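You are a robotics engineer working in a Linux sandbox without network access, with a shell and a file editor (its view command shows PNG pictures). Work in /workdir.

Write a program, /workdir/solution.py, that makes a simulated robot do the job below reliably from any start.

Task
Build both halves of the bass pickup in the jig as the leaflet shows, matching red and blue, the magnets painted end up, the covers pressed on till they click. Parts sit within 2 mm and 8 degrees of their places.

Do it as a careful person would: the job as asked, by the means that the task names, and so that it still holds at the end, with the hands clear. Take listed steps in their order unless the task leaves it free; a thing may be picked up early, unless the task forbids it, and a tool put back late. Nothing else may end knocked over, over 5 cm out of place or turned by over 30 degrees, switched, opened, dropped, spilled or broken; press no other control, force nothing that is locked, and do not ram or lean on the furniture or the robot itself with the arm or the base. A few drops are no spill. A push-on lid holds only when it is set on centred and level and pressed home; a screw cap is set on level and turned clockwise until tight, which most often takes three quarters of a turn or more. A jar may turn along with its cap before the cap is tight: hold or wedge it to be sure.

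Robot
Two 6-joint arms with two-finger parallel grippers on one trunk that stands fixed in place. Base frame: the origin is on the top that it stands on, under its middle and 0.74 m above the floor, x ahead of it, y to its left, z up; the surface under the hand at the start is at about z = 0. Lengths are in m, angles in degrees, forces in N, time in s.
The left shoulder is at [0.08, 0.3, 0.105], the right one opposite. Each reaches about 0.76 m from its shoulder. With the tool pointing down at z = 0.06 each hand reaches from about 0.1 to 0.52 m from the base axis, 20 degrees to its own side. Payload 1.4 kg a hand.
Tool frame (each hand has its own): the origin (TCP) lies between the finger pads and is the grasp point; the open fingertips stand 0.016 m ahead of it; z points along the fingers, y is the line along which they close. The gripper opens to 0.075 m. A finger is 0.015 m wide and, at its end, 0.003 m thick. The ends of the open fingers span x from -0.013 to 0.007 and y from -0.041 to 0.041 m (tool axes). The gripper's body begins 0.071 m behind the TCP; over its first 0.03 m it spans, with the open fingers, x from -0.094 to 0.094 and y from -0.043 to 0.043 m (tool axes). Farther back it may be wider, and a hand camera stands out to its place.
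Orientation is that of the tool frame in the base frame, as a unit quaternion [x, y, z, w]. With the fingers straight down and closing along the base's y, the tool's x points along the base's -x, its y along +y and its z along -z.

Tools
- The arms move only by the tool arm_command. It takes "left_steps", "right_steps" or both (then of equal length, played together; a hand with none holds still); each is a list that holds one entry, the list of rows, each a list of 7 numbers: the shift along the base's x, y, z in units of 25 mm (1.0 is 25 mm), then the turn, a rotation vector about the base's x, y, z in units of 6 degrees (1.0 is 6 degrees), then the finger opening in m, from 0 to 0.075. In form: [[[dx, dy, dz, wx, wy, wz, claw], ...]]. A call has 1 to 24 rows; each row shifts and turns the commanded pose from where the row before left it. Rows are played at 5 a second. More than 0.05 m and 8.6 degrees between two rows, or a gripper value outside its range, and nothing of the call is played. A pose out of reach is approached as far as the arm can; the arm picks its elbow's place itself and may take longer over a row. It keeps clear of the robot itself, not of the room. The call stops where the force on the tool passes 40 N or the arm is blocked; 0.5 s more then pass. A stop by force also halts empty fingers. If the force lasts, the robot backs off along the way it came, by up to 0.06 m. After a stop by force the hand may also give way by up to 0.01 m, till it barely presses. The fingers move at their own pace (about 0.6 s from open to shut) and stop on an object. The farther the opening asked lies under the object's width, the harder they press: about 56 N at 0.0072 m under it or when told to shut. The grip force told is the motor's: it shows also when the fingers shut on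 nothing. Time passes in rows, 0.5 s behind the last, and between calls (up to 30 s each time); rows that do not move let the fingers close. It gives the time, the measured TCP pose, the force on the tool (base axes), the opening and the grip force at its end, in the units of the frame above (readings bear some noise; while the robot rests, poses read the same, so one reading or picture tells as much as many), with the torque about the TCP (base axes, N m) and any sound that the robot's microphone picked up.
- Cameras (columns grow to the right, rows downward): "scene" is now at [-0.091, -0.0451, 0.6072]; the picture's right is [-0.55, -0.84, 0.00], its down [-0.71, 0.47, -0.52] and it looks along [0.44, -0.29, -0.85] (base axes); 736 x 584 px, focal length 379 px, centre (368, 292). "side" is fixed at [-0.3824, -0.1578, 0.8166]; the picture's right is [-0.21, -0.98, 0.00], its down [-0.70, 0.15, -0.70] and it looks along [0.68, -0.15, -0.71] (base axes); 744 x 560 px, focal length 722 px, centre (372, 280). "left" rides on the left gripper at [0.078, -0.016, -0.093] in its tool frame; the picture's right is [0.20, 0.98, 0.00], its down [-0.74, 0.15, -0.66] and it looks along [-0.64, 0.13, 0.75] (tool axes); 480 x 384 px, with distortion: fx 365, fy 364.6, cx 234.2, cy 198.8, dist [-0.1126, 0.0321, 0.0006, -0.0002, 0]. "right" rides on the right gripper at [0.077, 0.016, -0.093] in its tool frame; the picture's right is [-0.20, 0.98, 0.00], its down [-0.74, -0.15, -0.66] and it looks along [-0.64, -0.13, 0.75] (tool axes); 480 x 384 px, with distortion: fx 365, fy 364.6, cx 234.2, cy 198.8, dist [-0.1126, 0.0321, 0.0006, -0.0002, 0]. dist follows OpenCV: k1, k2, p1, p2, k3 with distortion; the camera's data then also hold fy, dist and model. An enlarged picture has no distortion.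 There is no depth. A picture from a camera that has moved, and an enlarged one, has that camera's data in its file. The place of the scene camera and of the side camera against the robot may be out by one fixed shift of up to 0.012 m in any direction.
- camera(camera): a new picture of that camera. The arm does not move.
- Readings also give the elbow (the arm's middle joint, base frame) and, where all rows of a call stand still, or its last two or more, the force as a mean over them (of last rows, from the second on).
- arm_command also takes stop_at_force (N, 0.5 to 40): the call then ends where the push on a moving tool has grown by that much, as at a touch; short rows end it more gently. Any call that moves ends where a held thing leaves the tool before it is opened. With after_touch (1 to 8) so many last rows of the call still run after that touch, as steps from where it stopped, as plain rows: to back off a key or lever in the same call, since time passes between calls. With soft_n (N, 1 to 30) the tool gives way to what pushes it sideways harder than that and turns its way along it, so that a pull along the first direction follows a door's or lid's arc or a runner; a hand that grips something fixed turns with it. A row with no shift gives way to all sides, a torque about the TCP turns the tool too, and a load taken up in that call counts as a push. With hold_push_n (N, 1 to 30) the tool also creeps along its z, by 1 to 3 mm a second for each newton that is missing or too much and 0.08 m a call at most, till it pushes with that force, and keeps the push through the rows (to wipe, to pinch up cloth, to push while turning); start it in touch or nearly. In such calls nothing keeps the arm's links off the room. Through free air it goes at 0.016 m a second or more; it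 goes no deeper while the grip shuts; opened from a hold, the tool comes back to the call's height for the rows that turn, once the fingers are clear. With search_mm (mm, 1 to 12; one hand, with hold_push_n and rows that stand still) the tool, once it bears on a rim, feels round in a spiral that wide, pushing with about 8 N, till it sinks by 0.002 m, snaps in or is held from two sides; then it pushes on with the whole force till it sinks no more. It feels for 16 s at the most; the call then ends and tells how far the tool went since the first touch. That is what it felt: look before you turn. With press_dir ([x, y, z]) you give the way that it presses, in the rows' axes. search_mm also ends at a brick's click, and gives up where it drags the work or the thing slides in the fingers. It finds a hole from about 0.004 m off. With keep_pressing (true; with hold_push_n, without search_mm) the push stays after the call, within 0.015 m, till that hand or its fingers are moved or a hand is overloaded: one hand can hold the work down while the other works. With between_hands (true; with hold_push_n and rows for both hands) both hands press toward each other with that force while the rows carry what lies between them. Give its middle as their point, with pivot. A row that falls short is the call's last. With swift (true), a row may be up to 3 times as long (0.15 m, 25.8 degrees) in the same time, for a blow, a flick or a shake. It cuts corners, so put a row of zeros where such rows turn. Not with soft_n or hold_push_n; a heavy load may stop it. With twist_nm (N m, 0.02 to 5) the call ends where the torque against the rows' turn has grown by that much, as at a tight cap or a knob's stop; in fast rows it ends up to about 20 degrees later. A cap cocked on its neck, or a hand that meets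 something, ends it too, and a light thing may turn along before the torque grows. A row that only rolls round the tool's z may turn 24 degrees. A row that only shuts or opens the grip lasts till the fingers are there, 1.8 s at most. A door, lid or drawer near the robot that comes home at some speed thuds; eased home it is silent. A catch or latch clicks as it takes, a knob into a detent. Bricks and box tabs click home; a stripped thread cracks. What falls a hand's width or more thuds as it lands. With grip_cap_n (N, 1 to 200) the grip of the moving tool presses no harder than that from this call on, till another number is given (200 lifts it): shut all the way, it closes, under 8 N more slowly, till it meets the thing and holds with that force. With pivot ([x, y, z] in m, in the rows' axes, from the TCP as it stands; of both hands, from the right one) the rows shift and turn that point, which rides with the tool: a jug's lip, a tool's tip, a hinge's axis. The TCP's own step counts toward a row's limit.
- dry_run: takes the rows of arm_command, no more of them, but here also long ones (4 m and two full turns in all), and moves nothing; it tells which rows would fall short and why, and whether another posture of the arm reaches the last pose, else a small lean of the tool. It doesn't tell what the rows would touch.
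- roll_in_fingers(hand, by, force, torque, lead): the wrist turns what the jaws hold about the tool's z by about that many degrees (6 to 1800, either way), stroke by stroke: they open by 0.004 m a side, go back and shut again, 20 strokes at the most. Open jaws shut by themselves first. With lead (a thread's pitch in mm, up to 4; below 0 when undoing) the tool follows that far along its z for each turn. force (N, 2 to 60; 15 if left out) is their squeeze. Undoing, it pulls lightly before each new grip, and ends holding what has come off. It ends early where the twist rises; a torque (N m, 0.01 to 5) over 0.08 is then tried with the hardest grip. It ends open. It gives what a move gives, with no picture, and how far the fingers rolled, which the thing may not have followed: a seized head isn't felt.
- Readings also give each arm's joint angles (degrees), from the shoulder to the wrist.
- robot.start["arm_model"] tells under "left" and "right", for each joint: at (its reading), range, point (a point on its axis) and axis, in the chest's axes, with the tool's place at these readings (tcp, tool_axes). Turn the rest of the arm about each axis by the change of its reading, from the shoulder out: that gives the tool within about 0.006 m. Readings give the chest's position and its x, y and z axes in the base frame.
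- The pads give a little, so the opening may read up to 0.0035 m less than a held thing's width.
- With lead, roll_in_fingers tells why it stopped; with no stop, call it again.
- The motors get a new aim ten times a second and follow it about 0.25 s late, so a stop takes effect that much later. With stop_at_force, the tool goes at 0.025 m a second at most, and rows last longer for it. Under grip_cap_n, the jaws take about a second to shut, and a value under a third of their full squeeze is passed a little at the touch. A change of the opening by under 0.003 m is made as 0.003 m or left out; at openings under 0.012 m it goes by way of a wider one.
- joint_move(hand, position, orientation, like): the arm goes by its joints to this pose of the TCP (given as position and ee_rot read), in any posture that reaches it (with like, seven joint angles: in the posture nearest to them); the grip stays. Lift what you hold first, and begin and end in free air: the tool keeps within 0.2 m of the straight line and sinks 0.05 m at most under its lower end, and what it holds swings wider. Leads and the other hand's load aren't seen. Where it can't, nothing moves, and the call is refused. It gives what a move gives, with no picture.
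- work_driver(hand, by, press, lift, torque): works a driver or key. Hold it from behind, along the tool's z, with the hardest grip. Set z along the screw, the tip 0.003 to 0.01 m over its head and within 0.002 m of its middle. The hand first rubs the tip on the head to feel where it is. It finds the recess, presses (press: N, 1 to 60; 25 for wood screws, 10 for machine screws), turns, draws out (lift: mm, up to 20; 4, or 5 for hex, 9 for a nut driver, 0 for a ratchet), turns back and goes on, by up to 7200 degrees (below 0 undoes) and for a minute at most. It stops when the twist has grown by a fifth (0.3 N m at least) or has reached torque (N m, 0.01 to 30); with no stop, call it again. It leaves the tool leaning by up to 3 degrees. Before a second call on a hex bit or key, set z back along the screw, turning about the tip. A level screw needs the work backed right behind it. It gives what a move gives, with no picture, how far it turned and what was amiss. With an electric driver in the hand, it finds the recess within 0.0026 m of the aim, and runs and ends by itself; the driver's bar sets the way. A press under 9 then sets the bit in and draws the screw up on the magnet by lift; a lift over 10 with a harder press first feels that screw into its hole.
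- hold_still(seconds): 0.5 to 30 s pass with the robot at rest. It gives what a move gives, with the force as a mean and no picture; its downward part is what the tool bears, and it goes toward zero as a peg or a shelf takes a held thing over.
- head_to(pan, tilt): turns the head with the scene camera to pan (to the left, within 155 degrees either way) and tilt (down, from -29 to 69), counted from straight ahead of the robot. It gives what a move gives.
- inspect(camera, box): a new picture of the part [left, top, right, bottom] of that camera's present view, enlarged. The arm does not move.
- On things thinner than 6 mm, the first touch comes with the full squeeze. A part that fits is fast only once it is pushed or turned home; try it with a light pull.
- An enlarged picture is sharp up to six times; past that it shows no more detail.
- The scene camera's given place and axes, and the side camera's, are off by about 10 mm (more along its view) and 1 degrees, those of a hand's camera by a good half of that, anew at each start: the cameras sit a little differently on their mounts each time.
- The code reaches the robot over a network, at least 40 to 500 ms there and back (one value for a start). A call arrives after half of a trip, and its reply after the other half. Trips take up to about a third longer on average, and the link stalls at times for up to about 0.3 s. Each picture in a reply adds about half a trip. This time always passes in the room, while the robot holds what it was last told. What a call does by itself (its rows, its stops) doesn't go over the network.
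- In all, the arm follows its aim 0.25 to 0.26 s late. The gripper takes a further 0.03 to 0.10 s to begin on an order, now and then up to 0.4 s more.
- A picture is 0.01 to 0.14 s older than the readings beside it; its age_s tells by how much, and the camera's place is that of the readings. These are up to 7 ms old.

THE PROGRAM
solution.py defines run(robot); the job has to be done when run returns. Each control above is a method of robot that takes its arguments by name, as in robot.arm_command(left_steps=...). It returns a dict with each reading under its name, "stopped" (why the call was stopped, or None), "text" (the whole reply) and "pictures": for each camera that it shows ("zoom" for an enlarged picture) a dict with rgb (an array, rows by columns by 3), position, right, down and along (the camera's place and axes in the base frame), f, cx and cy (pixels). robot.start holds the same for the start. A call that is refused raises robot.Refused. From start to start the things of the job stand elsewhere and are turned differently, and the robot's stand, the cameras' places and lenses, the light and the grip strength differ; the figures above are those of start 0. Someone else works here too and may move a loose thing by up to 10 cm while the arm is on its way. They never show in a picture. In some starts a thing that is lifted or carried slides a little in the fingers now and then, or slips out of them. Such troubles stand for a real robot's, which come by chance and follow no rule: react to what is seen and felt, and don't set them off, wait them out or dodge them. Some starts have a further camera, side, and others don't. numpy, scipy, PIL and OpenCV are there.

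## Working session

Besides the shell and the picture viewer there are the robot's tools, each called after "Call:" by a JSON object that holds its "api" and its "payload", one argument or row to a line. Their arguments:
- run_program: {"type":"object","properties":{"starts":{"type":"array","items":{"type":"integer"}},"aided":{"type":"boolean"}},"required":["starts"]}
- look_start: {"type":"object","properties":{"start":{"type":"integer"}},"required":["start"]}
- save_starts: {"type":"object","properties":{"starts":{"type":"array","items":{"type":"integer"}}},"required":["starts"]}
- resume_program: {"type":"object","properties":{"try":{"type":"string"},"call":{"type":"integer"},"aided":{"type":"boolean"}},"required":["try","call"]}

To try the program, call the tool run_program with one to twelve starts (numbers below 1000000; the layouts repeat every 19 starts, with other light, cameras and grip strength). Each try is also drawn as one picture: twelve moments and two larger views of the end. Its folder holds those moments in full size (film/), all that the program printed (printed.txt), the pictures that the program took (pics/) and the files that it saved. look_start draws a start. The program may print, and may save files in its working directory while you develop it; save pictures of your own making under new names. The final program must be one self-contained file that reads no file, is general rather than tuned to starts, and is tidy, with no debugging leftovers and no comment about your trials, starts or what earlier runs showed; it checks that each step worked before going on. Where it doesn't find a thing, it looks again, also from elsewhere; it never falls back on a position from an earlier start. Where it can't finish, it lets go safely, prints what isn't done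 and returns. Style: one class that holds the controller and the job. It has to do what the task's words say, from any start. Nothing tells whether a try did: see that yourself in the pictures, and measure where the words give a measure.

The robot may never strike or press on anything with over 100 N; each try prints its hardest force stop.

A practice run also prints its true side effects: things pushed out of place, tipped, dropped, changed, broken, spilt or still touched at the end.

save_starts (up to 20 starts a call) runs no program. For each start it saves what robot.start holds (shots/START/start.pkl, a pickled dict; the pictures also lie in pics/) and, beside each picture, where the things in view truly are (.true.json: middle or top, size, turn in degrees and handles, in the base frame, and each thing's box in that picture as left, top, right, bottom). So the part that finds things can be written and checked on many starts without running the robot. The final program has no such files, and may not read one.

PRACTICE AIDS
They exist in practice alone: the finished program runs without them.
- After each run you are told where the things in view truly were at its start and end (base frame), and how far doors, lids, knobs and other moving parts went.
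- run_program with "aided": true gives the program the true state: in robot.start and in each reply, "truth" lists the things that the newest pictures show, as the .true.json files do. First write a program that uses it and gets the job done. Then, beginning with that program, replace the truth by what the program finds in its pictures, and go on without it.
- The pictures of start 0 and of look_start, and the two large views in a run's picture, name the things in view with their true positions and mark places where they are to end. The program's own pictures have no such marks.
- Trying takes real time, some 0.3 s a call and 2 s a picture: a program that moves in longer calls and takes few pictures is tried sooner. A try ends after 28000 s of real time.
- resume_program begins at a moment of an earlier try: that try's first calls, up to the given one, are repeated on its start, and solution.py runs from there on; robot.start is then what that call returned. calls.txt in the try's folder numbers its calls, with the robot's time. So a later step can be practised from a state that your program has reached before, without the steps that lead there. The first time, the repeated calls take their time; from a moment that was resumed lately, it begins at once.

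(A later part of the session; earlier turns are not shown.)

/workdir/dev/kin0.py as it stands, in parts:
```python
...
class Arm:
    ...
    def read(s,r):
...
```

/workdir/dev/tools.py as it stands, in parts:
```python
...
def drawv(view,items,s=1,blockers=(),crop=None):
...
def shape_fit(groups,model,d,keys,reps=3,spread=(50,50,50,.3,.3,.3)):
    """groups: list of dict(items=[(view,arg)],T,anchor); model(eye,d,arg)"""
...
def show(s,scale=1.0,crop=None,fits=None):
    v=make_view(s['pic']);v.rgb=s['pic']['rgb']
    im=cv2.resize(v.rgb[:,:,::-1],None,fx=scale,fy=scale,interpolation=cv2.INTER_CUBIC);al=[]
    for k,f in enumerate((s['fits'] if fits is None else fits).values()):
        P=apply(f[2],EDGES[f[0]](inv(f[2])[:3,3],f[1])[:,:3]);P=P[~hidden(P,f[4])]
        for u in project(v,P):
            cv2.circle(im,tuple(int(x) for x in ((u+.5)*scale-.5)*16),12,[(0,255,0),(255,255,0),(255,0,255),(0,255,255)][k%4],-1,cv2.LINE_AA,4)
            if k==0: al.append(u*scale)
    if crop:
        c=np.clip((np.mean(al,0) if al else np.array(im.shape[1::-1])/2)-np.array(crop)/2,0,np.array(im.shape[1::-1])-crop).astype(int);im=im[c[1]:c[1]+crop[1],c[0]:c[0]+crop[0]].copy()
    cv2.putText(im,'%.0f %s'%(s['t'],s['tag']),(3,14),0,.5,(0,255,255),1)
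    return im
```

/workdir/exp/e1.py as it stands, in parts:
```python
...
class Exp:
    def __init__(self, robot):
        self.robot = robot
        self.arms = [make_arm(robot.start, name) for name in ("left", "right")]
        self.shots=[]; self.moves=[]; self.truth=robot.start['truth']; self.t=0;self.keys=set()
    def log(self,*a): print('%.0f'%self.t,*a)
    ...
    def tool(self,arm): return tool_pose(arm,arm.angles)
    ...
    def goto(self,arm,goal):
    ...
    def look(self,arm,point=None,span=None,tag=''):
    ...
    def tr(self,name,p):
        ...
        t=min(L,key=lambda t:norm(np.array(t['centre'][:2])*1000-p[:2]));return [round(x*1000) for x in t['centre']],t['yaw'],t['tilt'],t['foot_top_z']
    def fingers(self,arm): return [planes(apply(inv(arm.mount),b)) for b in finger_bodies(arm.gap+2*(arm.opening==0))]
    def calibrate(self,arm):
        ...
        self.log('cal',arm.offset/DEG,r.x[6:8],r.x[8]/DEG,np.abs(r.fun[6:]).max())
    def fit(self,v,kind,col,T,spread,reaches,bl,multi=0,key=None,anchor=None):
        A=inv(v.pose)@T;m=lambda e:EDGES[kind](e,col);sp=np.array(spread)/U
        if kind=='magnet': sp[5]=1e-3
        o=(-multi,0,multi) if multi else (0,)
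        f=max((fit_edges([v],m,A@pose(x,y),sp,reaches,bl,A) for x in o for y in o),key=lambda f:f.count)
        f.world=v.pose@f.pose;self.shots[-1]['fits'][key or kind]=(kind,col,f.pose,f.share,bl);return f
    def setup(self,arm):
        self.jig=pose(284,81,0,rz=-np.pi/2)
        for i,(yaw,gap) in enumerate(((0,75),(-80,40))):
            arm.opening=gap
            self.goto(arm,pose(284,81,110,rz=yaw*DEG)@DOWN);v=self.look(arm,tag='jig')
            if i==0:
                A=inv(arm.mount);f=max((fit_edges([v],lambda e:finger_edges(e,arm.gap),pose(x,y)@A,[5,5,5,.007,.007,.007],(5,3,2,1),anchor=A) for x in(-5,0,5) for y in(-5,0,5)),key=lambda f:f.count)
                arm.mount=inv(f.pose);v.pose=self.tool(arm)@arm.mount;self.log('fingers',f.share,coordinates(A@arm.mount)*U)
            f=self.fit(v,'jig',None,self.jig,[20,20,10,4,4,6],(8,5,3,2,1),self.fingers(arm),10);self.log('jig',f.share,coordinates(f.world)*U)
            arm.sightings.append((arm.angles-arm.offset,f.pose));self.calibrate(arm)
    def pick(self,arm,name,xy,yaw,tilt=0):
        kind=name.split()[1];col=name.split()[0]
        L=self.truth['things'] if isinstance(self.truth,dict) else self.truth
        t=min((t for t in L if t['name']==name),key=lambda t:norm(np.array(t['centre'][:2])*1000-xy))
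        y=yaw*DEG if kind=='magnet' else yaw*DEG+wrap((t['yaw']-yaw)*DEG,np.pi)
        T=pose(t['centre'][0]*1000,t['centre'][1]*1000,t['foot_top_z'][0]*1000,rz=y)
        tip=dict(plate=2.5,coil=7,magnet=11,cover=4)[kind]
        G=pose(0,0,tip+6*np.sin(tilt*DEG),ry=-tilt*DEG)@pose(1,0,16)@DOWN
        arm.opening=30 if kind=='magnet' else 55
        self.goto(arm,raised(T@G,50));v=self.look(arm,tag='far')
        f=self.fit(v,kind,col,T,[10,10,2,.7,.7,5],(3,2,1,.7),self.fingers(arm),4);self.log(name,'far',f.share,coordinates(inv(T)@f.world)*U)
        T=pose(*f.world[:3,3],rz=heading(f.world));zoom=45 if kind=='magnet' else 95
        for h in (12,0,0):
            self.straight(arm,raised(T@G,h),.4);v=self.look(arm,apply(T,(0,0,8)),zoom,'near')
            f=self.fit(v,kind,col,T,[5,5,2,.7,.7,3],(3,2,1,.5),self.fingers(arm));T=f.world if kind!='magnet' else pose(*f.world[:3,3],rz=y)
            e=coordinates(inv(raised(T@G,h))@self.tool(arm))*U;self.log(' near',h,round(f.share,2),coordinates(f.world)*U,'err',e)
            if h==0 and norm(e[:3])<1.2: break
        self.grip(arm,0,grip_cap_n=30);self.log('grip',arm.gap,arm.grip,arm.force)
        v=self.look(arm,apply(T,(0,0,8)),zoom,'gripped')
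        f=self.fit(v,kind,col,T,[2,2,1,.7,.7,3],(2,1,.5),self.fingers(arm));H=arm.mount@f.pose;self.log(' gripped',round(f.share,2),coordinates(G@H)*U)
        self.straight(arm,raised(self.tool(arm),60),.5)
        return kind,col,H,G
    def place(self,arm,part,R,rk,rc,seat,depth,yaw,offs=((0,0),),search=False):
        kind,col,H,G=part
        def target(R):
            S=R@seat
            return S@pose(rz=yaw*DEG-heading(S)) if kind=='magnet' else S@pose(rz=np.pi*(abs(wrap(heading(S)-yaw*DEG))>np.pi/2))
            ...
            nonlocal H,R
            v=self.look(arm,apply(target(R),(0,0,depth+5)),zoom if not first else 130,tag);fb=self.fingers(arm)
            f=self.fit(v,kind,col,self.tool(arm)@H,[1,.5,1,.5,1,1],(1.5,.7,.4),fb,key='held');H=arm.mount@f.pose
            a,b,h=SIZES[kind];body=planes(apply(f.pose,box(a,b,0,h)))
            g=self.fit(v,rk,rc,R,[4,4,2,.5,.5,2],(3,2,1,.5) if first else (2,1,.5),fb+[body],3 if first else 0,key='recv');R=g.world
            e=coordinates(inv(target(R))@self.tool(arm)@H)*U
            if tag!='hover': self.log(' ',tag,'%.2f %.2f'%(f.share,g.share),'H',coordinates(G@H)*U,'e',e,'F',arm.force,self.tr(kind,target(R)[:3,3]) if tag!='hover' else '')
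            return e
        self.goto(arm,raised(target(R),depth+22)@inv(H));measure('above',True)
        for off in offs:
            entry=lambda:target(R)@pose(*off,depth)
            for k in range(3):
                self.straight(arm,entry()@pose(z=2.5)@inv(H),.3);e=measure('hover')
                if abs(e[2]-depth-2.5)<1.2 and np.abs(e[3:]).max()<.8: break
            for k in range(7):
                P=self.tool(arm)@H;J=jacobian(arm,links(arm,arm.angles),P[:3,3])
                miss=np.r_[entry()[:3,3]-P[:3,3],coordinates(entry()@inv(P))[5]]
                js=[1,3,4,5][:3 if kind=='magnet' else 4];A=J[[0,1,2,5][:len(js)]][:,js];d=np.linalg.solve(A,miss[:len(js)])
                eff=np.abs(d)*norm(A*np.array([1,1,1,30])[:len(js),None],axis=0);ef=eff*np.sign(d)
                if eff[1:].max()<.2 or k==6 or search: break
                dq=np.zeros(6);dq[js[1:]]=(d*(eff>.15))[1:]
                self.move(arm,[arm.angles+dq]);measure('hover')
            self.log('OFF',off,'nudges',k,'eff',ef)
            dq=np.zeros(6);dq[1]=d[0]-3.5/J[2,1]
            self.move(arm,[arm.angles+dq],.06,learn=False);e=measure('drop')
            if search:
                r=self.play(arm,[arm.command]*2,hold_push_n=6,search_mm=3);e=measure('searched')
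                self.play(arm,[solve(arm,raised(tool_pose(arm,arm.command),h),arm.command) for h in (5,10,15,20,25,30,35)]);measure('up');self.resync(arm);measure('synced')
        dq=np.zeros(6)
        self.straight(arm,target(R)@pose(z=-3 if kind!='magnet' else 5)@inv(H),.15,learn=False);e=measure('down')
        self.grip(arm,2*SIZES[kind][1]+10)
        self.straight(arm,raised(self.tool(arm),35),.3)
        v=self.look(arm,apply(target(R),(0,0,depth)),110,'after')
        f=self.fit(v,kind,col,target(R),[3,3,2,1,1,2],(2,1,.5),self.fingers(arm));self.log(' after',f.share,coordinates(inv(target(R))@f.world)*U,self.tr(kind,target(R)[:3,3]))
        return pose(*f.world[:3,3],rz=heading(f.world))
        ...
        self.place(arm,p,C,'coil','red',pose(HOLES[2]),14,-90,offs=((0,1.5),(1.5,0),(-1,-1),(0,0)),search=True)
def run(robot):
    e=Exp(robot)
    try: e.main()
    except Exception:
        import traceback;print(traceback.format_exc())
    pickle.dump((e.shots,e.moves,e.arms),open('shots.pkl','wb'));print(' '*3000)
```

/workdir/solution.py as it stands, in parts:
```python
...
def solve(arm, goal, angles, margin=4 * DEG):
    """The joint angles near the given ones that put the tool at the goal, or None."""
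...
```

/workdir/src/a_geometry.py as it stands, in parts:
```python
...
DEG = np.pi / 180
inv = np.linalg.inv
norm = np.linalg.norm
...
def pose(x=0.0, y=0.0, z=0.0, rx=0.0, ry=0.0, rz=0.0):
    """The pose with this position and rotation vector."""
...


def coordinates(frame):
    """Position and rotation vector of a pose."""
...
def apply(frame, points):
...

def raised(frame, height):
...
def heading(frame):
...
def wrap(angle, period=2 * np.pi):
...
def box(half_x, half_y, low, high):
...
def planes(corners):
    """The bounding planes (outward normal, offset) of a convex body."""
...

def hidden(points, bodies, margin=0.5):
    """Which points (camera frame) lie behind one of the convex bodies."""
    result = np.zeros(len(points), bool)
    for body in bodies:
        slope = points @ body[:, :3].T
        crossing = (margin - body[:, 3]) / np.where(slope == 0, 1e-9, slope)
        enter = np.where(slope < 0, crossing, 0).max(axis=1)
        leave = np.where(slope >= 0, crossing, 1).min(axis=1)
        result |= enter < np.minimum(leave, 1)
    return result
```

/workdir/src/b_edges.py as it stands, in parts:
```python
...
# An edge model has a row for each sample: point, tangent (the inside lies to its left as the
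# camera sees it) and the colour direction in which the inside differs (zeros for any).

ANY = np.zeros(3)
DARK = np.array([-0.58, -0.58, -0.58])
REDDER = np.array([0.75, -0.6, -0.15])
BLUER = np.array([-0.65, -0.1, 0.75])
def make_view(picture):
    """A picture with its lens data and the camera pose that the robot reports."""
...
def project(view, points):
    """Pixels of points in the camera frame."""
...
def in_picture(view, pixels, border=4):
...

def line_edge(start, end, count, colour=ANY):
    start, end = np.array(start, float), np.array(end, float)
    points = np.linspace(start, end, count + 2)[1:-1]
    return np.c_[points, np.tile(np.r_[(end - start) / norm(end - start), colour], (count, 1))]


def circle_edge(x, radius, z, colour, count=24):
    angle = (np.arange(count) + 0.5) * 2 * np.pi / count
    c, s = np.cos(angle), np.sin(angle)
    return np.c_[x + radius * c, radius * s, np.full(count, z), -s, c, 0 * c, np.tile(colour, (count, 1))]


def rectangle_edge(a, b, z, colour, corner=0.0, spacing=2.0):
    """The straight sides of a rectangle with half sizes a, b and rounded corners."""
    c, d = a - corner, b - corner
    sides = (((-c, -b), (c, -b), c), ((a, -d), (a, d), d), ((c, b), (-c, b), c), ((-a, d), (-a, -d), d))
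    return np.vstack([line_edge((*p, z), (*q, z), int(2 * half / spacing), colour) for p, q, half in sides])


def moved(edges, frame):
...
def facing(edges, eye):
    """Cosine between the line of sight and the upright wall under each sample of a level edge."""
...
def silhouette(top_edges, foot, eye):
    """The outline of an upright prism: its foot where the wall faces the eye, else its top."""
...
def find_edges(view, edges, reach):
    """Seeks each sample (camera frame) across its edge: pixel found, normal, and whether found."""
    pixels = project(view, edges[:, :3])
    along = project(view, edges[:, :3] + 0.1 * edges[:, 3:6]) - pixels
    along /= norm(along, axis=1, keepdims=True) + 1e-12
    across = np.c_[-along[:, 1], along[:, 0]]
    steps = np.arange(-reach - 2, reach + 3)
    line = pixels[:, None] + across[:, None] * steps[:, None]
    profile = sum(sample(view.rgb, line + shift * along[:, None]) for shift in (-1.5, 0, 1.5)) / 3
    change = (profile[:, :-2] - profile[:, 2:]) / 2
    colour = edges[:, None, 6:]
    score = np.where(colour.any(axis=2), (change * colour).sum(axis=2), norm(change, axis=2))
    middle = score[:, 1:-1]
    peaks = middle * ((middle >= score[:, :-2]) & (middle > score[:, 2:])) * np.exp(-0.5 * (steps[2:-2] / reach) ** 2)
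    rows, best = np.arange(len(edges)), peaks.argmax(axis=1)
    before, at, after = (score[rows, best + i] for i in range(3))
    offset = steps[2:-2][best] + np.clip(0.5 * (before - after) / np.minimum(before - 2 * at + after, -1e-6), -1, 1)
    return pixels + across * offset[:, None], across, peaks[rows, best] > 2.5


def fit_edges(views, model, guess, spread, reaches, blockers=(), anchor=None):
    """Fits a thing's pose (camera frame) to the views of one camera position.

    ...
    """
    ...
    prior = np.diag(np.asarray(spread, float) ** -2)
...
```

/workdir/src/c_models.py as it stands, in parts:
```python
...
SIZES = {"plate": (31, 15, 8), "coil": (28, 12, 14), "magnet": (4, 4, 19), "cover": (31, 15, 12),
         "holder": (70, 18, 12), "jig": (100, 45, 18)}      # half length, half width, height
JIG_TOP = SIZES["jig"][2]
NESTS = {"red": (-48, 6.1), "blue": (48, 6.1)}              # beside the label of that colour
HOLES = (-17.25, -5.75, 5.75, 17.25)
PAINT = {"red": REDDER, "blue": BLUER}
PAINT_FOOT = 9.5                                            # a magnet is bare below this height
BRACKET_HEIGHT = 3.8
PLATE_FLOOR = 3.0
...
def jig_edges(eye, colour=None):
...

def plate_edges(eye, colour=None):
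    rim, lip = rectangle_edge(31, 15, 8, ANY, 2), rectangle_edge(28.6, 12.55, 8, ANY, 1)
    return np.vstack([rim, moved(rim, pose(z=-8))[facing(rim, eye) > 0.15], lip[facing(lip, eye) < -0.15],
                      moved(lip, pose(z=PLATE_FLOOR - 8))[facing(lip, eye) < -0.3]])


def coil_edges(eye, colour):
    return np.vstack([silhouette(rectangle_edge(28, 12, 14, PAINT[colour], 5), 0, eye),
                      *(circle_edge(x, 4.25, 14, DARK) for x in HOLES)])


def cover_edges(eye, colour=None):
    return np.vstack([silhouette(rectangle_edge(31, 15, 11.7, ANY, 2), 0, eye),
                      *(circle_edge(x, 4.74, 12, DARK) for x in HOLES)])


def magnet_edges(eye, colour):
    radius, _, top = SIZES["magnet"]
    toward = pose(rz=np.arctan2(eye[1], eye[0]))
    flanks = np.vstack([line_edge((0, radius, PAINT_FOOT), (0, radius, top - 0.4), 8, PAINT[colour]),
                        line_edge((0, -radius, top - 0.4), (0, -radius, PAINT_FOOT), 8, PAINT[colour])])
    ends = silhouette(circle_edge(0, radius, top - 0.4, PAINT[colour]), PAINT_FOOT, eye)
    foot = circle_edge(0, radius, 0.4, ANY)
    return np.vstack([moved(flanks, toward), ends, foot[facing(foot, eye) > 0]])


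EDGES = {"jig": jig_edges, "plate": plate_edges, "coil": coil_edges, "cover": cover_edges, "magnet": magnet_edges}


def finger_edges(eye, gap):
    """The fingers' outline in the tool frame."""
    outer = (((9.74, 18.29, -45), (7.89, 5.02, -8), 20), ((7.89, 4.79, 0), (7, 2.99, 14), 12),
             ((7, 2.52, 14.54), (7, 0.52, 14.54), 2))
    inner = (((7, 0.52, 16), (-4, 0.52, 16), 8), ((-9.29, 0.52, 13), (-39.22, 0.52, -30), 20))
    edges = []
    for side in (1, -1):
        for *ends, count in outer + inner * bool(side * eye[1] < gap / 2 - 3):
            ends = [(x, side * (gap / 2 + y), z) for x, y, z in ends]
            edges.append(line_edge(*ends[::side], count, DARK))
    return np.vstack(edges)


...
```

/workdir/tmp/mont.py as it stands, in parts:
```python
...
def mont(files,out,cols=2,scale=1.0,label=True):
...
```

View /workdir/tmp/a.png

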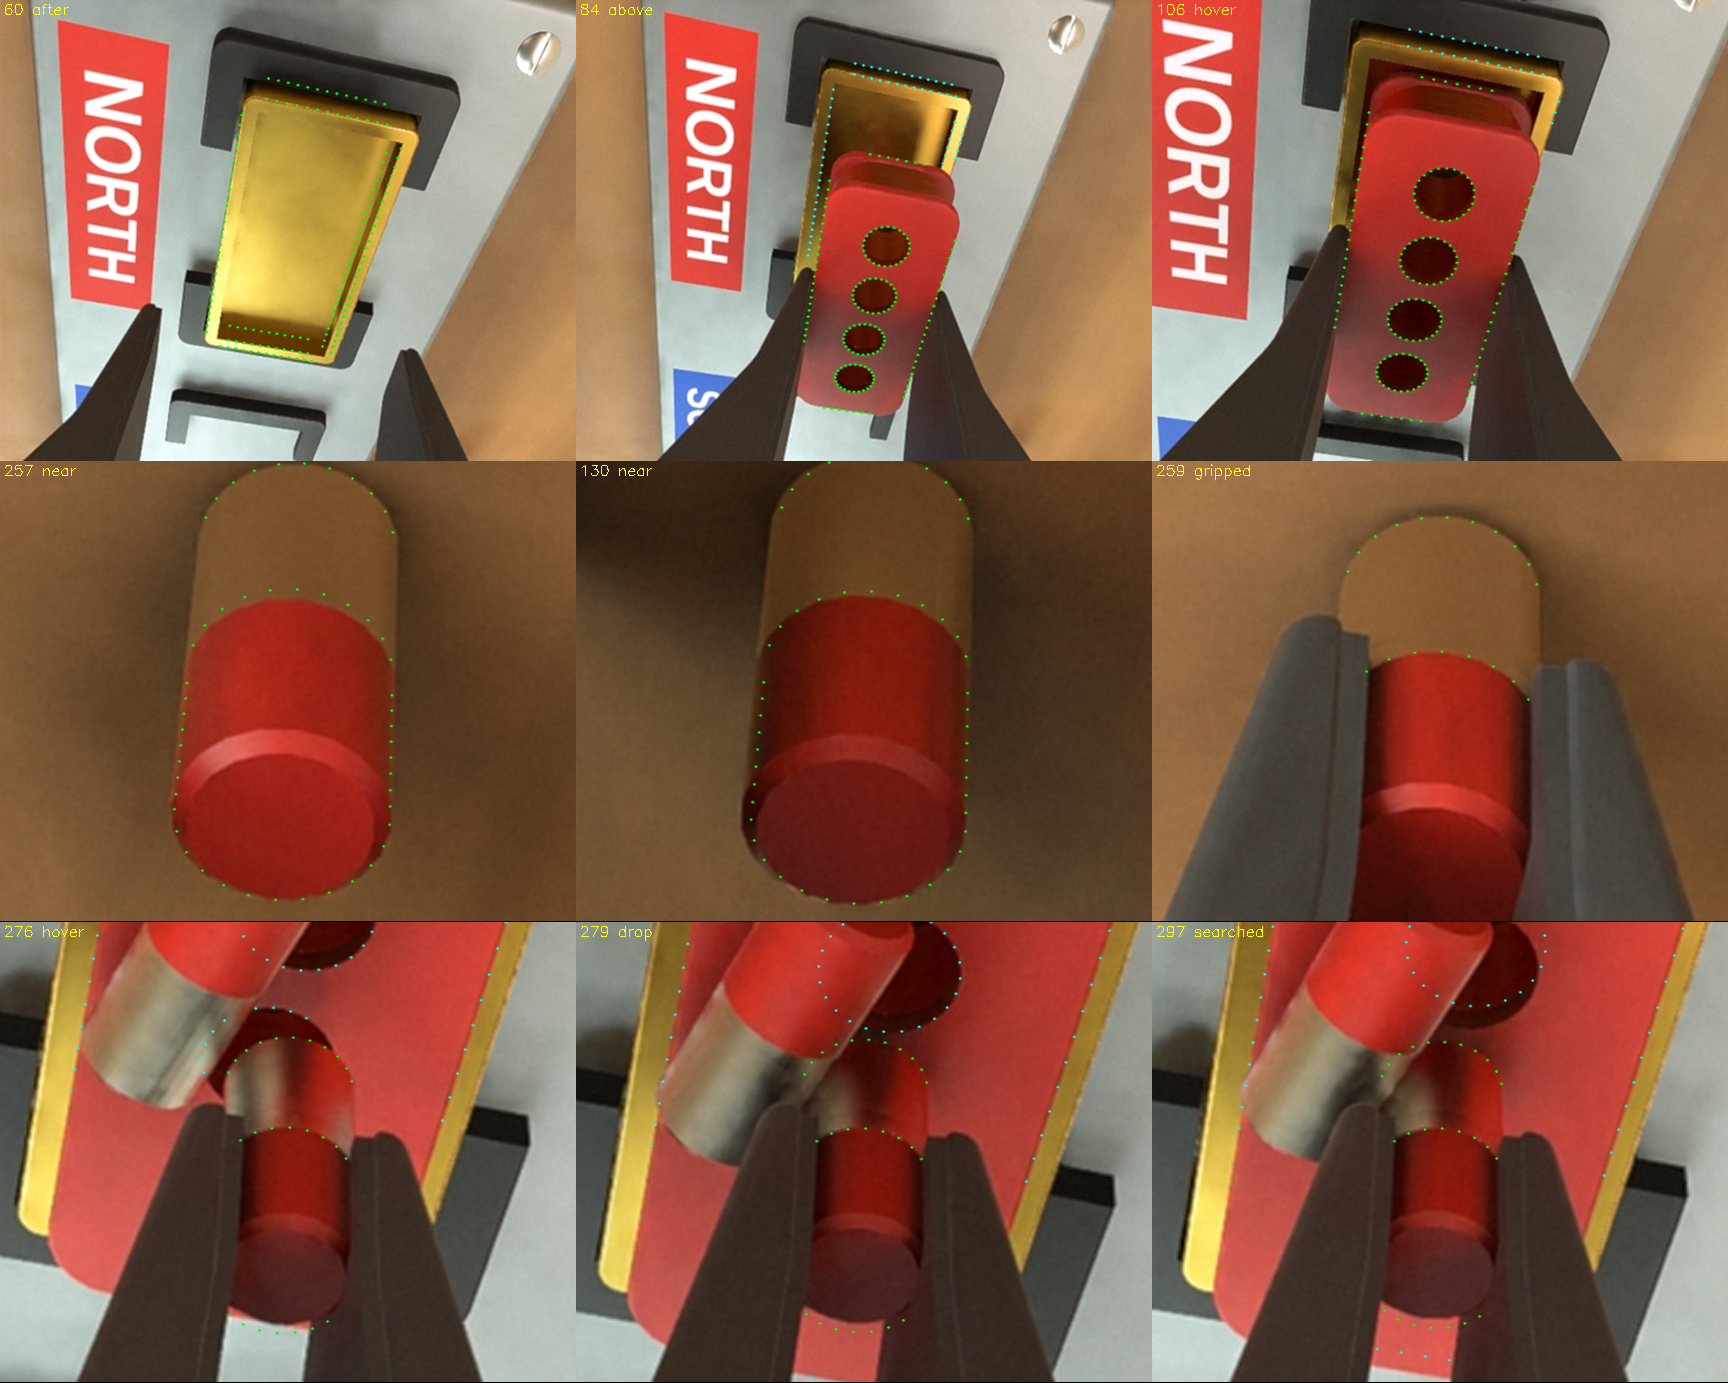

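```bash
cd /workdir && cat > tmp/t.py <<'E'
exec(open('/workdir/dev/tools.py').read())
S,M,A=pickle.load(open('runs/010_start15/shots.pkl','rb'))
at=lambda t:min(S,key=lambda s:abs(s['t']-t))
def model(eye,d,_):
    f=facing(circle_edge(0,4,19,ANY,36),eye);tw=pose(rz=np.arctan2(eye[1],eye[0]))
    L=[(circle_edge(0,d['r0'],19,ANY,36),f>-.4),(circle_edge(0,d['r'],d['z1'],ANY,36),f>-.3),(circle_edge(0,d['r'],d['zp'],REDDER,36),f>0.15),(circle_edge(0,d['r'],d['z0'],ANY,36),f>0.1),(circle_edge(0,d['r2'],19,REDDER,36),f<-.55)]
    L+=[(moved(line_edge((0,s*d['r'],1),(0,s*d['r'],9),10),tw),True) for s in(1,-1)]
    return np.vstack([l[0] for l in L]),np.concatenate([np.zeros(len(l[0]),bool)|l[1] for l in L])
d=dict(r0=3.5,r=4,z1=18.5,zp=10.2,z0=.5,r2=3.6);G=[]
for t in (252,255,257,127,130):
    s=at(t);v=make_view(s['pic']);T=s['fits']['magnet'][2].copy();p=apply(T,(0,0,14));c=s['cam'];w=c[:3,:3]@p;k=(14.5-c[2,3])/w[2];P=c[:3,3]+k*w
    T=inv(c)@pose(P[0],P[1],.5)
    f=max((fit_edges([v],lambda e:(lambda m:m[0][m[1]])(model(e,d,0)),pose(x,y)@T,[3,3,.1,.002,.002,1e-4],(.4,.3,.2)) for x in(-.3,0,.3) for y in(-.4,0,.4)),key=lambda f:f.count)
    G.append(dict(items=[(v,0)],T=f.pose,anchor=T,c=c));print(f.share)
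d=shape_fit(G,model,d,['r0','z1','zp','z0','r2'],1,[5,5,5,.002,.002,1e-4]);d=shape_fit(G,model,d,['r0','z1','zp','z0','r2'],1,[5,5,5,.002,.002,1e-4])
for g in G: print(coordinates(g['c']@g['T'])*U)
mont([drawv(g['items'][0][0],[(g['T'],lambda e:(lambda x:x[0][x[1]])(model(e,d,0)))],2.4,crop=(300,520)) for g in G],'tmp/a.png',5)
E
python tmp/t.py | tr -s ' '
```

```text
0.75
0.7238095238095238
0.7238095238095238
0.7619047619047619
0.7476635514018691
{'r0': 3.41, 'r': 4.0, 'z1': 18.34, 'zp': 10.41, 'z0': 0.48, 'r2': 11.28} med 0.194 inl 0.8
{'r0': 3.38, 'r': 4.0, 'z1': 18.35, 'zp': 10.48, 'z0': 0.61, 'r2': -496.15} med 0.144 inl 0.88
[311.84 349.08 -1.63 0.71 0.65 0. ]
[311.75 348.26 -1.03 0.94 0.46 0. ]
[312.2 347.89 -1.52 0.89 0.54 0. ]
[422.99 96.35 -0.47 0.37 0.02 -0. ]
[421.93 95.39 -0.18 0.39 0.03 -0. ]
```

View /workdir/tmp/a.png

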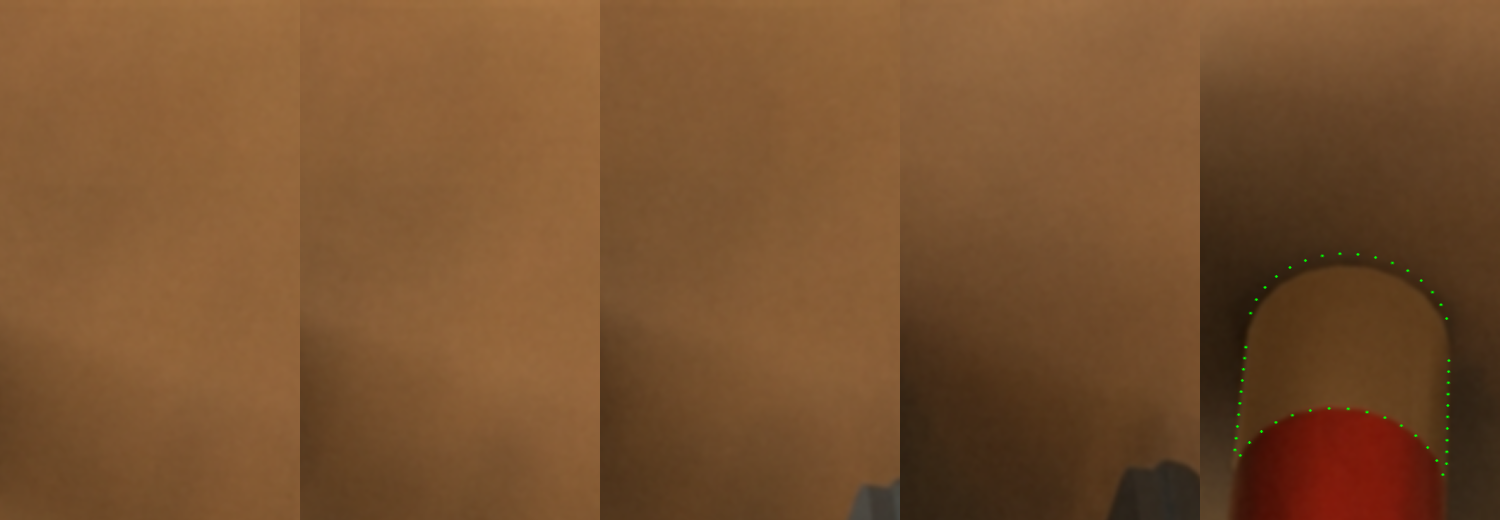

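```bash
cd /workdir && sed -i "s/,(circle_edge(0,d\['r2'\],19,REDDER,36),f<-.55)//; s/,'r2'\]/]/g; s/r0=3.5,r=4,z1=18.5,zp=10.2,z0=.5/r0=3.4,r=4,z1=18.4,zp=10.5,z0=1.1/; s/(circle_edge(0,d\['r'\],d\['z1'\],ANY,36),f>-.3)/(circle_edge(0,d['r'],d['z1'],ANY,36),True)/; s/19,ANY,36),f>-.4/19,ANY,36),f>-.2/" tmp/t.py && python tmp/t.py | tr -s ' '
```

```text
0.8773584905660378
0.8703703703703703
0.794392523364486
0.8773584905660378
0.8981481481481481
{'r0': 3.38, 'r': 4.0, 'z1': 18.36, 'zp': 10.56, 'z0': 0.95, 'r2': 3.6} med 0.174 inl 0.86
{'r0': 3.38, 'r': 4.0, 'z1': 18.36, 'zp': 10.56, 'z0': 0.86, 'r2': 3.6} med 0.129 inl 0.89
[311.7 349.04 -1.57 0.64 0.92 0. ]
[311.77 348.28 -1.35 0.77 1.02 0. ]
[312.11 347.87 -1.65 0.72 1.04 0. ]
[422.95 96.36 -0.61 0.52 0.39 -0. ]
[422.01 95.36 -0.38 0.46 0.19 -0. ]
```

View /workdir/tmp/a.png

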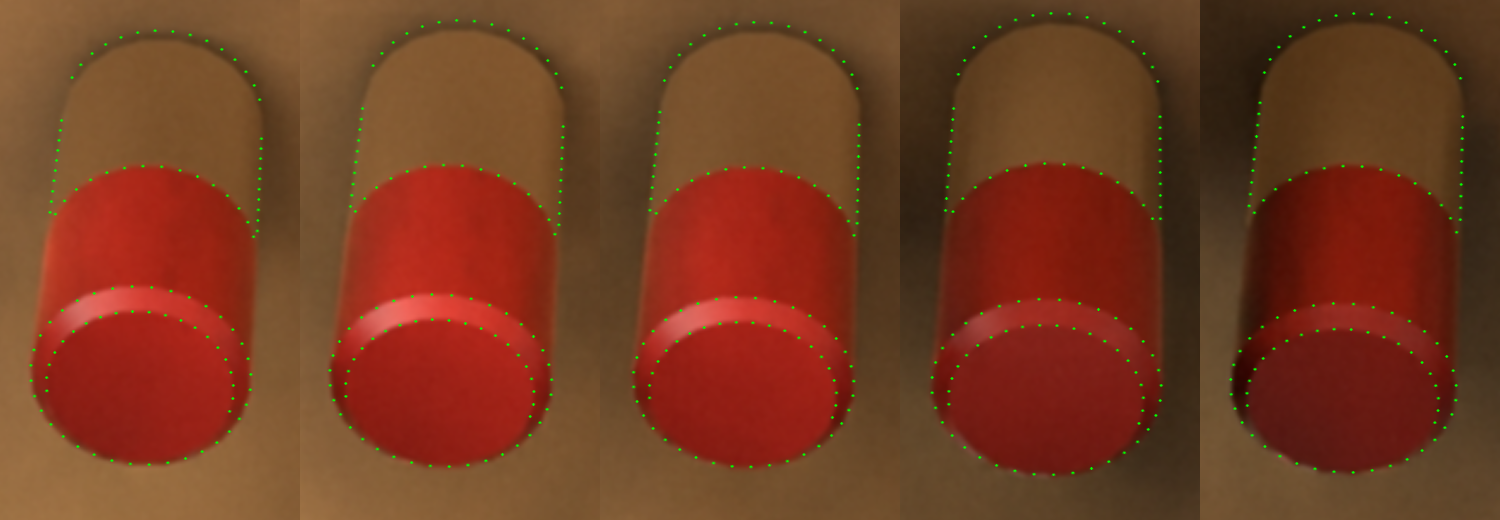

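```bash
cd /workdir && sed -i "s/z0=1.1/z0=1.7/" tmp/t.py && python tmp/t.py | tail -6 && python - <<'E'
s=open('src/a_geometry.py').read()
a=s.index('def hidden');s=s[:a]+'''def hidden(points, bodies, eye=np.zeros(3), margin=0.5):
    """Which points lie, for the eye, in or behind one of the convex bodies."""
    result = np.zeros(len(points), bool)
    for body in bodies:
        slope = (points - eye) @ body[:, :3].T
        crossing = (margin - body[:, 3] - body[:, :3] @ eye) / np.where(slope == 0, 1e-9, slope)
        enter = np.where(slope < 0, crossing, 0).max(axis=1)
        leave = np.where(slope >= 0, crossing, 1).min(axis=1)
        result |= enter < np.minimum(leave, 1)
    return result
'''
open('src/a_geometry.py','w').write(s)
s=open('src/b_edges.py').read()
s=s.replace("""# camera sees it) and the colour direction in which the inside differs (zeros for any).
""","""# camera sees it), the colour direction in which the inside differs (zeros for any) and the
# farthest that it may be sought without being mistaken for a neighbouring edge.
""")
s=s.replace("def line_edge(start, end, count, colour=ANY):","def line_edge(start, end, count, colour=ANY, reach=np.inf):").replace("norm(end - start), colour], (count, 1))","norm(end - start), colour, reach], (count, 1))")
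s=s.replace("def circle_edge(x, radius, z, colour, count=24):","def circle_edge(x, radius, z, colour, count=24, reach=np.inf):").replace("""    return np.c_[x + radius * c, radius * s, np.full(count, z), -s, c, 0 * c, np.tile(colour, (count, 1))]""","""    return np.c_[x + radius * c, radius * s, np.full(count, z), -s, c, np.tile([0, *colour, reach], (count, 1))]""")
s=s.replace("corner=0.0, spacing=2.0):","corner=0.0, spacing=2.0, reach=np.inf):").replace("int(2 * half / spacing), colour) for","int(2 * half / spacing), colour, reach) for")
s=s.replace("colour = edges[:, None, 6:]","colour = edges[:, None, 6:9]").replace("peaks[rows, best] > 2.5","peaks[rows, best] > 2.0")
a=s.index('def fit_edges');s=s[:a]+'''def fit_edges(view, model, guess, spread, reaches, blockers=(), anchor=None):
    """Fits a thing's pose to a view.

    model(eye) gives the edges, spread how far each of the thing's six coordinates (mm, degrees)
    may lie from the anchor (the guess, unless given), reaches the search distance of each round,
    blockers the bodies that hide edges. The result has the pose, the count of matched samples,
    their share of those in sight, and the share of all that are in sight.
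    """
    frame, anchor = guess, guess if anchor is None else anchor
    prior = np.diag((np.array(spread) * np.repeat([1, DEG], 3)) ** -2.0)
    into_camera, eye = inv(view.pose), view.pose[:3, 3]
    nudges = [pose(*(1e-5 * axis)) for axis in np.eye(6)]
    for reach in reaches:
        every = model(apply(inv(frame), eye))
        seen = apply(into_camera @ frame, every[:, :3])
        scale = view.focal[0] / max(np.median(seen[:, 2]), 50)
        pixel_reach = int(np.clip(reach * scale, 2, 40))
        edges = every[in_picture(view, project(view, seen)) & (every[:, 9] * scale >= pixel_reach)
                      & ~hidden(apply(frame, every[:, :3]), blockers, eye)]
        if len(edges) < 8:
            return SimpleNamespace(pose=guess, count=0, share=0.0, in_sight=0.0)
        pixels, across, found = find_edges(view, moved(edges, into_camera @ frame), pixel_reach)
        noise = np.hypot(0.6, 0.1 * scale)

        def misses(trial):
            return ((project(view, apply(into_camera @ trial, edges[:, :3])) - pixels) * across).sum(axis=1)

        miss = misses(frame)
        slope = np.stack([(misses(frame @ nudge) - miss) / 1e-5 for nudge in nudges], axis=1)
        for step in range(4):
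            width = max(0.7 * pixel_reach * 0.7 ** step, noise)
            weight = found / (width * (1 + (miss / width) ** 2)) ** 2 * min(1, 60 / len(edges))
            pull = slope.T @ (weight * miss) + prior @ coordinates(inv(anchor) @ frame)
            frame = frame @ pose(*-np.linalg.solve(slope.T @ (slope * weight[:, None]) + prior, pull))
            miss = misses(frame)
    count = int((found & (np.abs(miss) < 1.6 * noise)).sum())
    return SimpleNamespace(pose=frame, count=count, share=count / len(edges), in_sight=len(edges) / len(every))


def fit_around(view, model, guess, spread, reaches, blockers=()):
    """The best of several fits that begin a first reach apart."""
    steps = (0, -reaches[0], reaches[0])
    return max((fit_edges(view, model, guess @ pose(x, y), spread, reaches, blockers, guess)
                for x in steps for y in steps), key=lambda fit: fit.count)
'''
open('src/b_edges.py','w').write(s)
s=open('src/c_models.py').read()
a=s.index('def plate_edges');b=s.index('def finger_edges')
s=s[:a]+'''def plate_edges(eye, colour=None):
    rim, lip = rectangle_edge(31, 15, 8, ANY, 2), rectangle_edge(28.6, 12.55, 8, ANY, 1, reach=1.6)
    return np.vstack([rim, moved(rim, pose(z=-8))[facing(rim, eye) > 0.15], lip[facing(lip, eye) < -0.15],
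                      moved(lip, pose(z=PLATE_FLOOR - 8))[facing(lip, eye) < -0.3]])


def coil_edges(eye, colour):
    flange = rectangle_edge(28, 12, 11.8, -DARK if colour == "red" else BLUER, 5, reach=1.2)
    return np.vstack([silhouette(rectangle_edge(28, 12, 14, PAINT[colour], 5), 0, eye),
                      flange[facing(flange, eye) > 0.3], *(circle_edge(x, 4.25, 14, DARK) for x in HOLES)])


def cover_edges(eye, colour=None):
    brow = rectangle_edge(31, 15, 11.7, ANY, 2, reach=1.6)
    return np.vstack([silhouette(rectangle_edge(31, 15, 11.7, ANY, 2), 0, eye), brow[facing(brow, eye) > 0.25],
                      *(circle_edge(x, 4.74, 12, DARK) for x in HOLES)])


def magnet_edges(eye, colour):
    paint, toward = PAINT[colour], pose(rz=np.arctan2(eye[1], eye[0]))
    flanks = [line_edge(*[(0, 4 * side, z) for z in heights[::side]], 6, shade, reach) for side in (1, -1)
              for heights, shade, reach in (((PAINT_FOOT, 18.4), ANY, np.inf), ((2, PAINT_FOOT), ANY, 0.5))]
    ends = silhouette(circle_edge(0, 4, 18.4, paint, 32), PAINT_FOOT, eye)
    rings = np.vstack([circle_edge(0, 3.4, 19, ANY, reach=0.35), circle_edge(0, 4, 18.4, ANY, reach=0.35),
                       circle_edge(0, 4, 1.6, ANY, reach=0.5)])
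    return np.vstack([moved(np.vstack(flanks), toward), ends, rings[facing(rings, eye) > 0]])


EDGES = {"jig": jig_edges, "plate": plate_edges, "coil": coil_edges, "cover": cover_edges, "magnet": magnet_edges}


def make_thing(kind, colour, frame):
    return SimpleNamespace(kind=kind, colour=colour, pose=frame)


def edges_of(thing):
    return lambda eye: EDGES[thing.kind](eye, thing.colour)


def corners_of(thing, frame=None):
    half_length, half_width, height = SIZES[thing.kind]
    return apply(thing.pose if frame is None else frame, box(half_length, half_width, 0, height))


def bracket_bodies():
    return [planes(apply(pose(*nest, JIG_TOP), box(37, 21, 0, BRACKET_HEIGHT))) for nest in NESTS.values()]


def assembly_edges(parts):
    """The edge model of the jig with these parts (poses in its frame) on it."""
    bodies, brackets = [planes(corners_of(part)) for part in parts], bracket_bodies()

    def model(eye):
        groups = [(jig_edges(eye), bodies)]
        groups += [(moved(edges_of(part)(apply(inv(part.pose), eye)), part.pose), brackets + bodies[:i] + bodies[i + 1:])
                   for i, part in enumerate(parts)]
        return np.vstack([edges[~hidden(edges[:, :3], others, eye)] for edges, others in groups])
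    return model


'''+s[b:]
s=s.replace("PAINT_FOOT = 9.5 ","PAINT_FOOT = 10.5")
open('src/c_models.py','w').write(s)

s=open('exp/e1.py').read()
a=s.index('    def fit(self');b=s.index('    def setup')
s=s[:a]+'''    def fit(self,v,kind,col,T,spread,reaches,bl,multi=0,key=None):
        m=assembly_edges(self.built) if kind=='jig' else lambda e:EDGES[kind](e,col);sp=list(spread)
        if kind=='magnet': sp[5]=.05
        f=(fit_around if multi else fit_edges)(v,m,T,sp,reaches,bl)
        f.world=f.pose;f.pose=inv(v.pose)@f.world;P=apply(f.world,m(inv(f.pose)[:3,3])[:,:3])
        self.shots[-1]['fits'][key or kind]=dict(kind=kind,col=col,pose=f.world,guess=T,share=f.share,px=project(v,apply(inv(v.pose),P[~hidden(P,bl,v.pose[:3,3])])));return f
'''+s[b:]
s=s.replace("planes(apply(inv(arm.mount),b))","planes(apply(self.tool(arm),b))").replace("self.t=0;","self.t=0;self.built=[];")
a=s.index("                A=inv(arm.mount)");b=s.index("            f=self.fit(v,'jig'")
s=s[:a]+'''                f=fit_around(v,lambda e:finger_edges(e,arm.gap),self.tool(arm),[5,5,5,.4,.4,.4],(5,3,2,1,1))
                arm.mount=inv(f.pose)@v.pose;v.pose=self.tool(arm)@arm.mount;self.log('fingers',f.share,arm.mount[:3,3])
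'''+s[b:]
s=s.replace("[5,5,2,.7,.7,3],(3,2,1,.5)","[5,5,1,.7,.7,3],(3,2,1,.5,.3)").replace("[10,10,2,.7,.7,5]","[10,10,1,.7,.7,5]").replace("[2,2,1,.7,.7,3],(2,1,.5)","[2,2,.5,.7,.7,3],(2,1,.5,.3,.3)")
a=s.index("        def target(R)");b=s.index("        self.goto(arm,raised(target(R)")
s=s[:a]+'''        R=self.jig
        def target(R):
            S=R@seat
            return S@pose(rz=yaw*DEG-heading(S)) if kind=='magnet' else S@pose(rz=np.pi*(abs(wrap(heading(S)-yaw*DEG))>np.pi/2))
        def measure(tag,first=False):
            nonlocal H,R
            fb=self.fingers(arm);share=0
            if kind=='magnet' and tag!='hover':
                v=self.look(arm,apply(self.tool(arm)@H,(0,0,10)),28,tag+'z')
                f=self.fit(v,kind,col,self.tool(arm)@H,[1,.5,1,.5,1,1],(1.5,.7,.4,.3,.2),fb,key='held');H=arm.mount@f.pose;share=f.share
            v=self.look(arm,apply(R,(*NESTS['red'],28)),110 if not first else 130,tag)
            if kind!='magnet':
                f=self.fit(v,kind,col,self.tool(arm)@H,[1,.5,1,.5,1,1],(1.5,.7,.4),fb,key='held');H=arm.mount@f.pose;share=f.share
            a,b,h=SIZES[kind];body=planes(apply(self.tool(arm)@H,box(a,b,0,h)))
            g=self.fit(v,'jig',None,R,[3,3,2,.5,.5,1],(3,2,1,.5),fb+[body],first,key='recv');R=g.world
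            e=coordinates(inv(target(R))@self.tool(arm)@H)*U
            if tag!='hover': self.log(' ',tag,'%.2f %.2f'%(share,g.share),'H',coordinates(G@H)*U,'e',e,'F',arm.force,self.tr(kind,target(R)[:3,3]))
            return e
'''+s[b:]
a=s.index("        v=self.look(arm,apply(target(R),(0,0,depth)),110,'after')");b=s.index("def run(robot)")
s=s[:a]+'''        v=self.look(arm,apply(R,(*NESTS['red'],28)),110,'after');fb=self.fingers(arm);th=make_thing(kind,col,target(R))
        R=self.fit(v,'jig',None,R,[3,3,2,.5,.5,1],(3,2,1,.5),fb+[planes(corners_of(th))]).world
        bl=[planes(apply(R,corners_of(p))) for p in self.built]+[planes(apply(R@pose(*NESTS['red'],18),box(37,21,0,3.8)))]
        f=self.fit(v,kind,col,target(R),[.7,.7,.1,.2,.2,1],(1.2,.7,.4),fb+bl);self.log(' after',f.share,coordinates(inv(target(R))@f.world)*U,self.tr(kind,target(R)[:3,3]))
        th.pose=inv(R)@f.world;self.built.append(th)
        return th.pose
    def main(self):
        arm=self.arms[0];self.setup(arm)
        p=self.pick(arm,'base plate',(430,-2),0,12)
        P=self.place(arm,p,0,0,0,pose(*NESTS['red'],18),3.8,-90,offs=((0,1.2),(1.2,0),(0,0)))
        p=self.pick(arm,'red coil',(116,55),7)
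        C=self.place(arm,p,0,0,0,P@pose(z=3),5,-90,offs=((0,1.2),(1.2,0),(0,0)))
        p=self.pick(arm,'red magnet',(315,345),10)
        self.place(arm,p,0,0,0,C@pose(HOLES[3]),14,-90,offs=((0,0),(0,.7),(0,1.4),(0,2.1),(1.2,0),(-1.2,0),(0,0)))
        p=self.pick(arm,'red magnet',(339,431),20)
        self.place(arm,p,0,0,0,C@pose(HOLES[1]),14,-90,offs=((0,2.5),(2.5,0),(0,0)),search=True)
'''+s[b:]
s=s.replace("if search:","if search and off!=(0,0):").replace("k==6 or search","k==6 or search and off!=(0,0)").replace("for h in (5,10,15,20,25,30,35)","for h in range(5,50,5)")
open('exp/e1.py','w').write(s)
s=open('dev/tools.py').read()
s=s.replace("""        P=apply(f[2],EDGES[f[0]](inv(f[2])[:3,3],f[1])[:,:3]);P=P[~hidden(P,f[4])]
        for u in project(v,P):""","        for u in f['px']:")
open('dev/tools.py','w').write(s)
E
cat src/[a-d]_*.py exp/e1.py > solution.py && python -c "import solution"
```

```text
{'r0': 3.38, 'r': 4.0, 'z1': 18.35, 'zp': 10.53, 'z0': 1.53, 'r2': 3.6} med 0.115 inl 0.96
[311.77 349.08  -1.63   0.72   0.85  -0.  ]
[311.86 348.31  -1.41   0.83   0.89  -0.  ]
[312.19 347.91  -1.7    0.79   0.92  -0.  ]
[423.03  96.33  -0.63   0.44   0.21   0.  ]
[422.01  95.36  -0.39   0.49   0.24  -0.  ]
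```

Call:
{"api": "run_program", "payload": {
  "starts": [15],
  "aided": true
}}

```text
start 15: the program ran to its end; ended at 397 s after 300 calls; force stops 0; side effects: none; picture: runs/011_start15/film.png
truly, at the start (base frame, m): base plate middle [0.43, -0.002, 0.004], turned 179.0 degrees; red coil middle [0.116, 0.055, 0.007], turned -173.0 degrees; red magnet middle [0.339, 0.431, 0.009], turned 79.0 degrees; red magnet middle [0.315, 0.345, 0.009], turned 68.0 degrees; red magnet middle [0.171, 0.275, 0.009], turned 54.0 degrees; red magnet middle [0.422, 0.094, 0.009], turned -175.0 degrees; base plate middle [0.366, -0.229, 0.004], turned -54.0 degrees; blue coil middle [0.116, -0.13, 0.007], turned 60.0 degrees; blue magnet middle [0.358, 0.029, 0.009], turned 124.0 degrees; blue magnet middle [0.164, -0.09, 0.009], turned -49.0 degrees; blue magnet middle [0.249, -0.177, 0.015], turned -95.0 degrees; blue magnet middle [0.175, -0.126, 0.009], turned 157.0 degrees; pickup cover middle [0.33, 0.231, 0.006], turned -65.0 degrees; pickup cover middle [0.424, -0.081, 0.006], turned 135.0 degrees; magnet holder middle [0.242, 0.295, 0.006], turned -90.0 degrees; magnet holder middle [0.25, -0.16, 0.006], turned -95.0 degrees
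truly, at the end (base frame, m): base plate middle [0.286, 0.128, 0.022], turned 90.0 degrees; red coil middle [0.285, 0.129, 0.028], turned 90.0 degrees; red magnet middle [0.285, 0.134, 0.03], turned -32.0 degrees; red magnet middle [0.285, 0.111, 0.03], turned -35.0 degrees; red magnet middle [0.171, 0.275, 0.009], turned 54.0 degrees; red magnet middle [0.422, 0.094, 0.009], turned -175.0 degrees; base plate middle [0.366, -0.229, 0.004], turned -54.0 degrees; blue coil middle [0.116, -0.13, 0.007], turned 60.0 degrees; blue magnet middle [0.358, 0.029, 0.009], turned 124.0 degrees; blue magnet middle [0.164, -0.09, 0.009], turned -49.0 degrees; blue magnet middle [0.249, -0.177, 0.015], turned -95.0 degrees; blue magnet middle [0.175, -0.126, 0.009], turned 157.0 degrees; pickup cover middle [0.33, 0.231, 0.006], turned -65.0 degrees; pickup cover middle [0.424, -0.081, 0.006], turned 135.0 degrees; magnet holder middle [0.242, 0.295, 0.006], turned -90.0 degrees; magnet holder middle [0.25, -0.16, 0.006], turned -95.0 degrees
```

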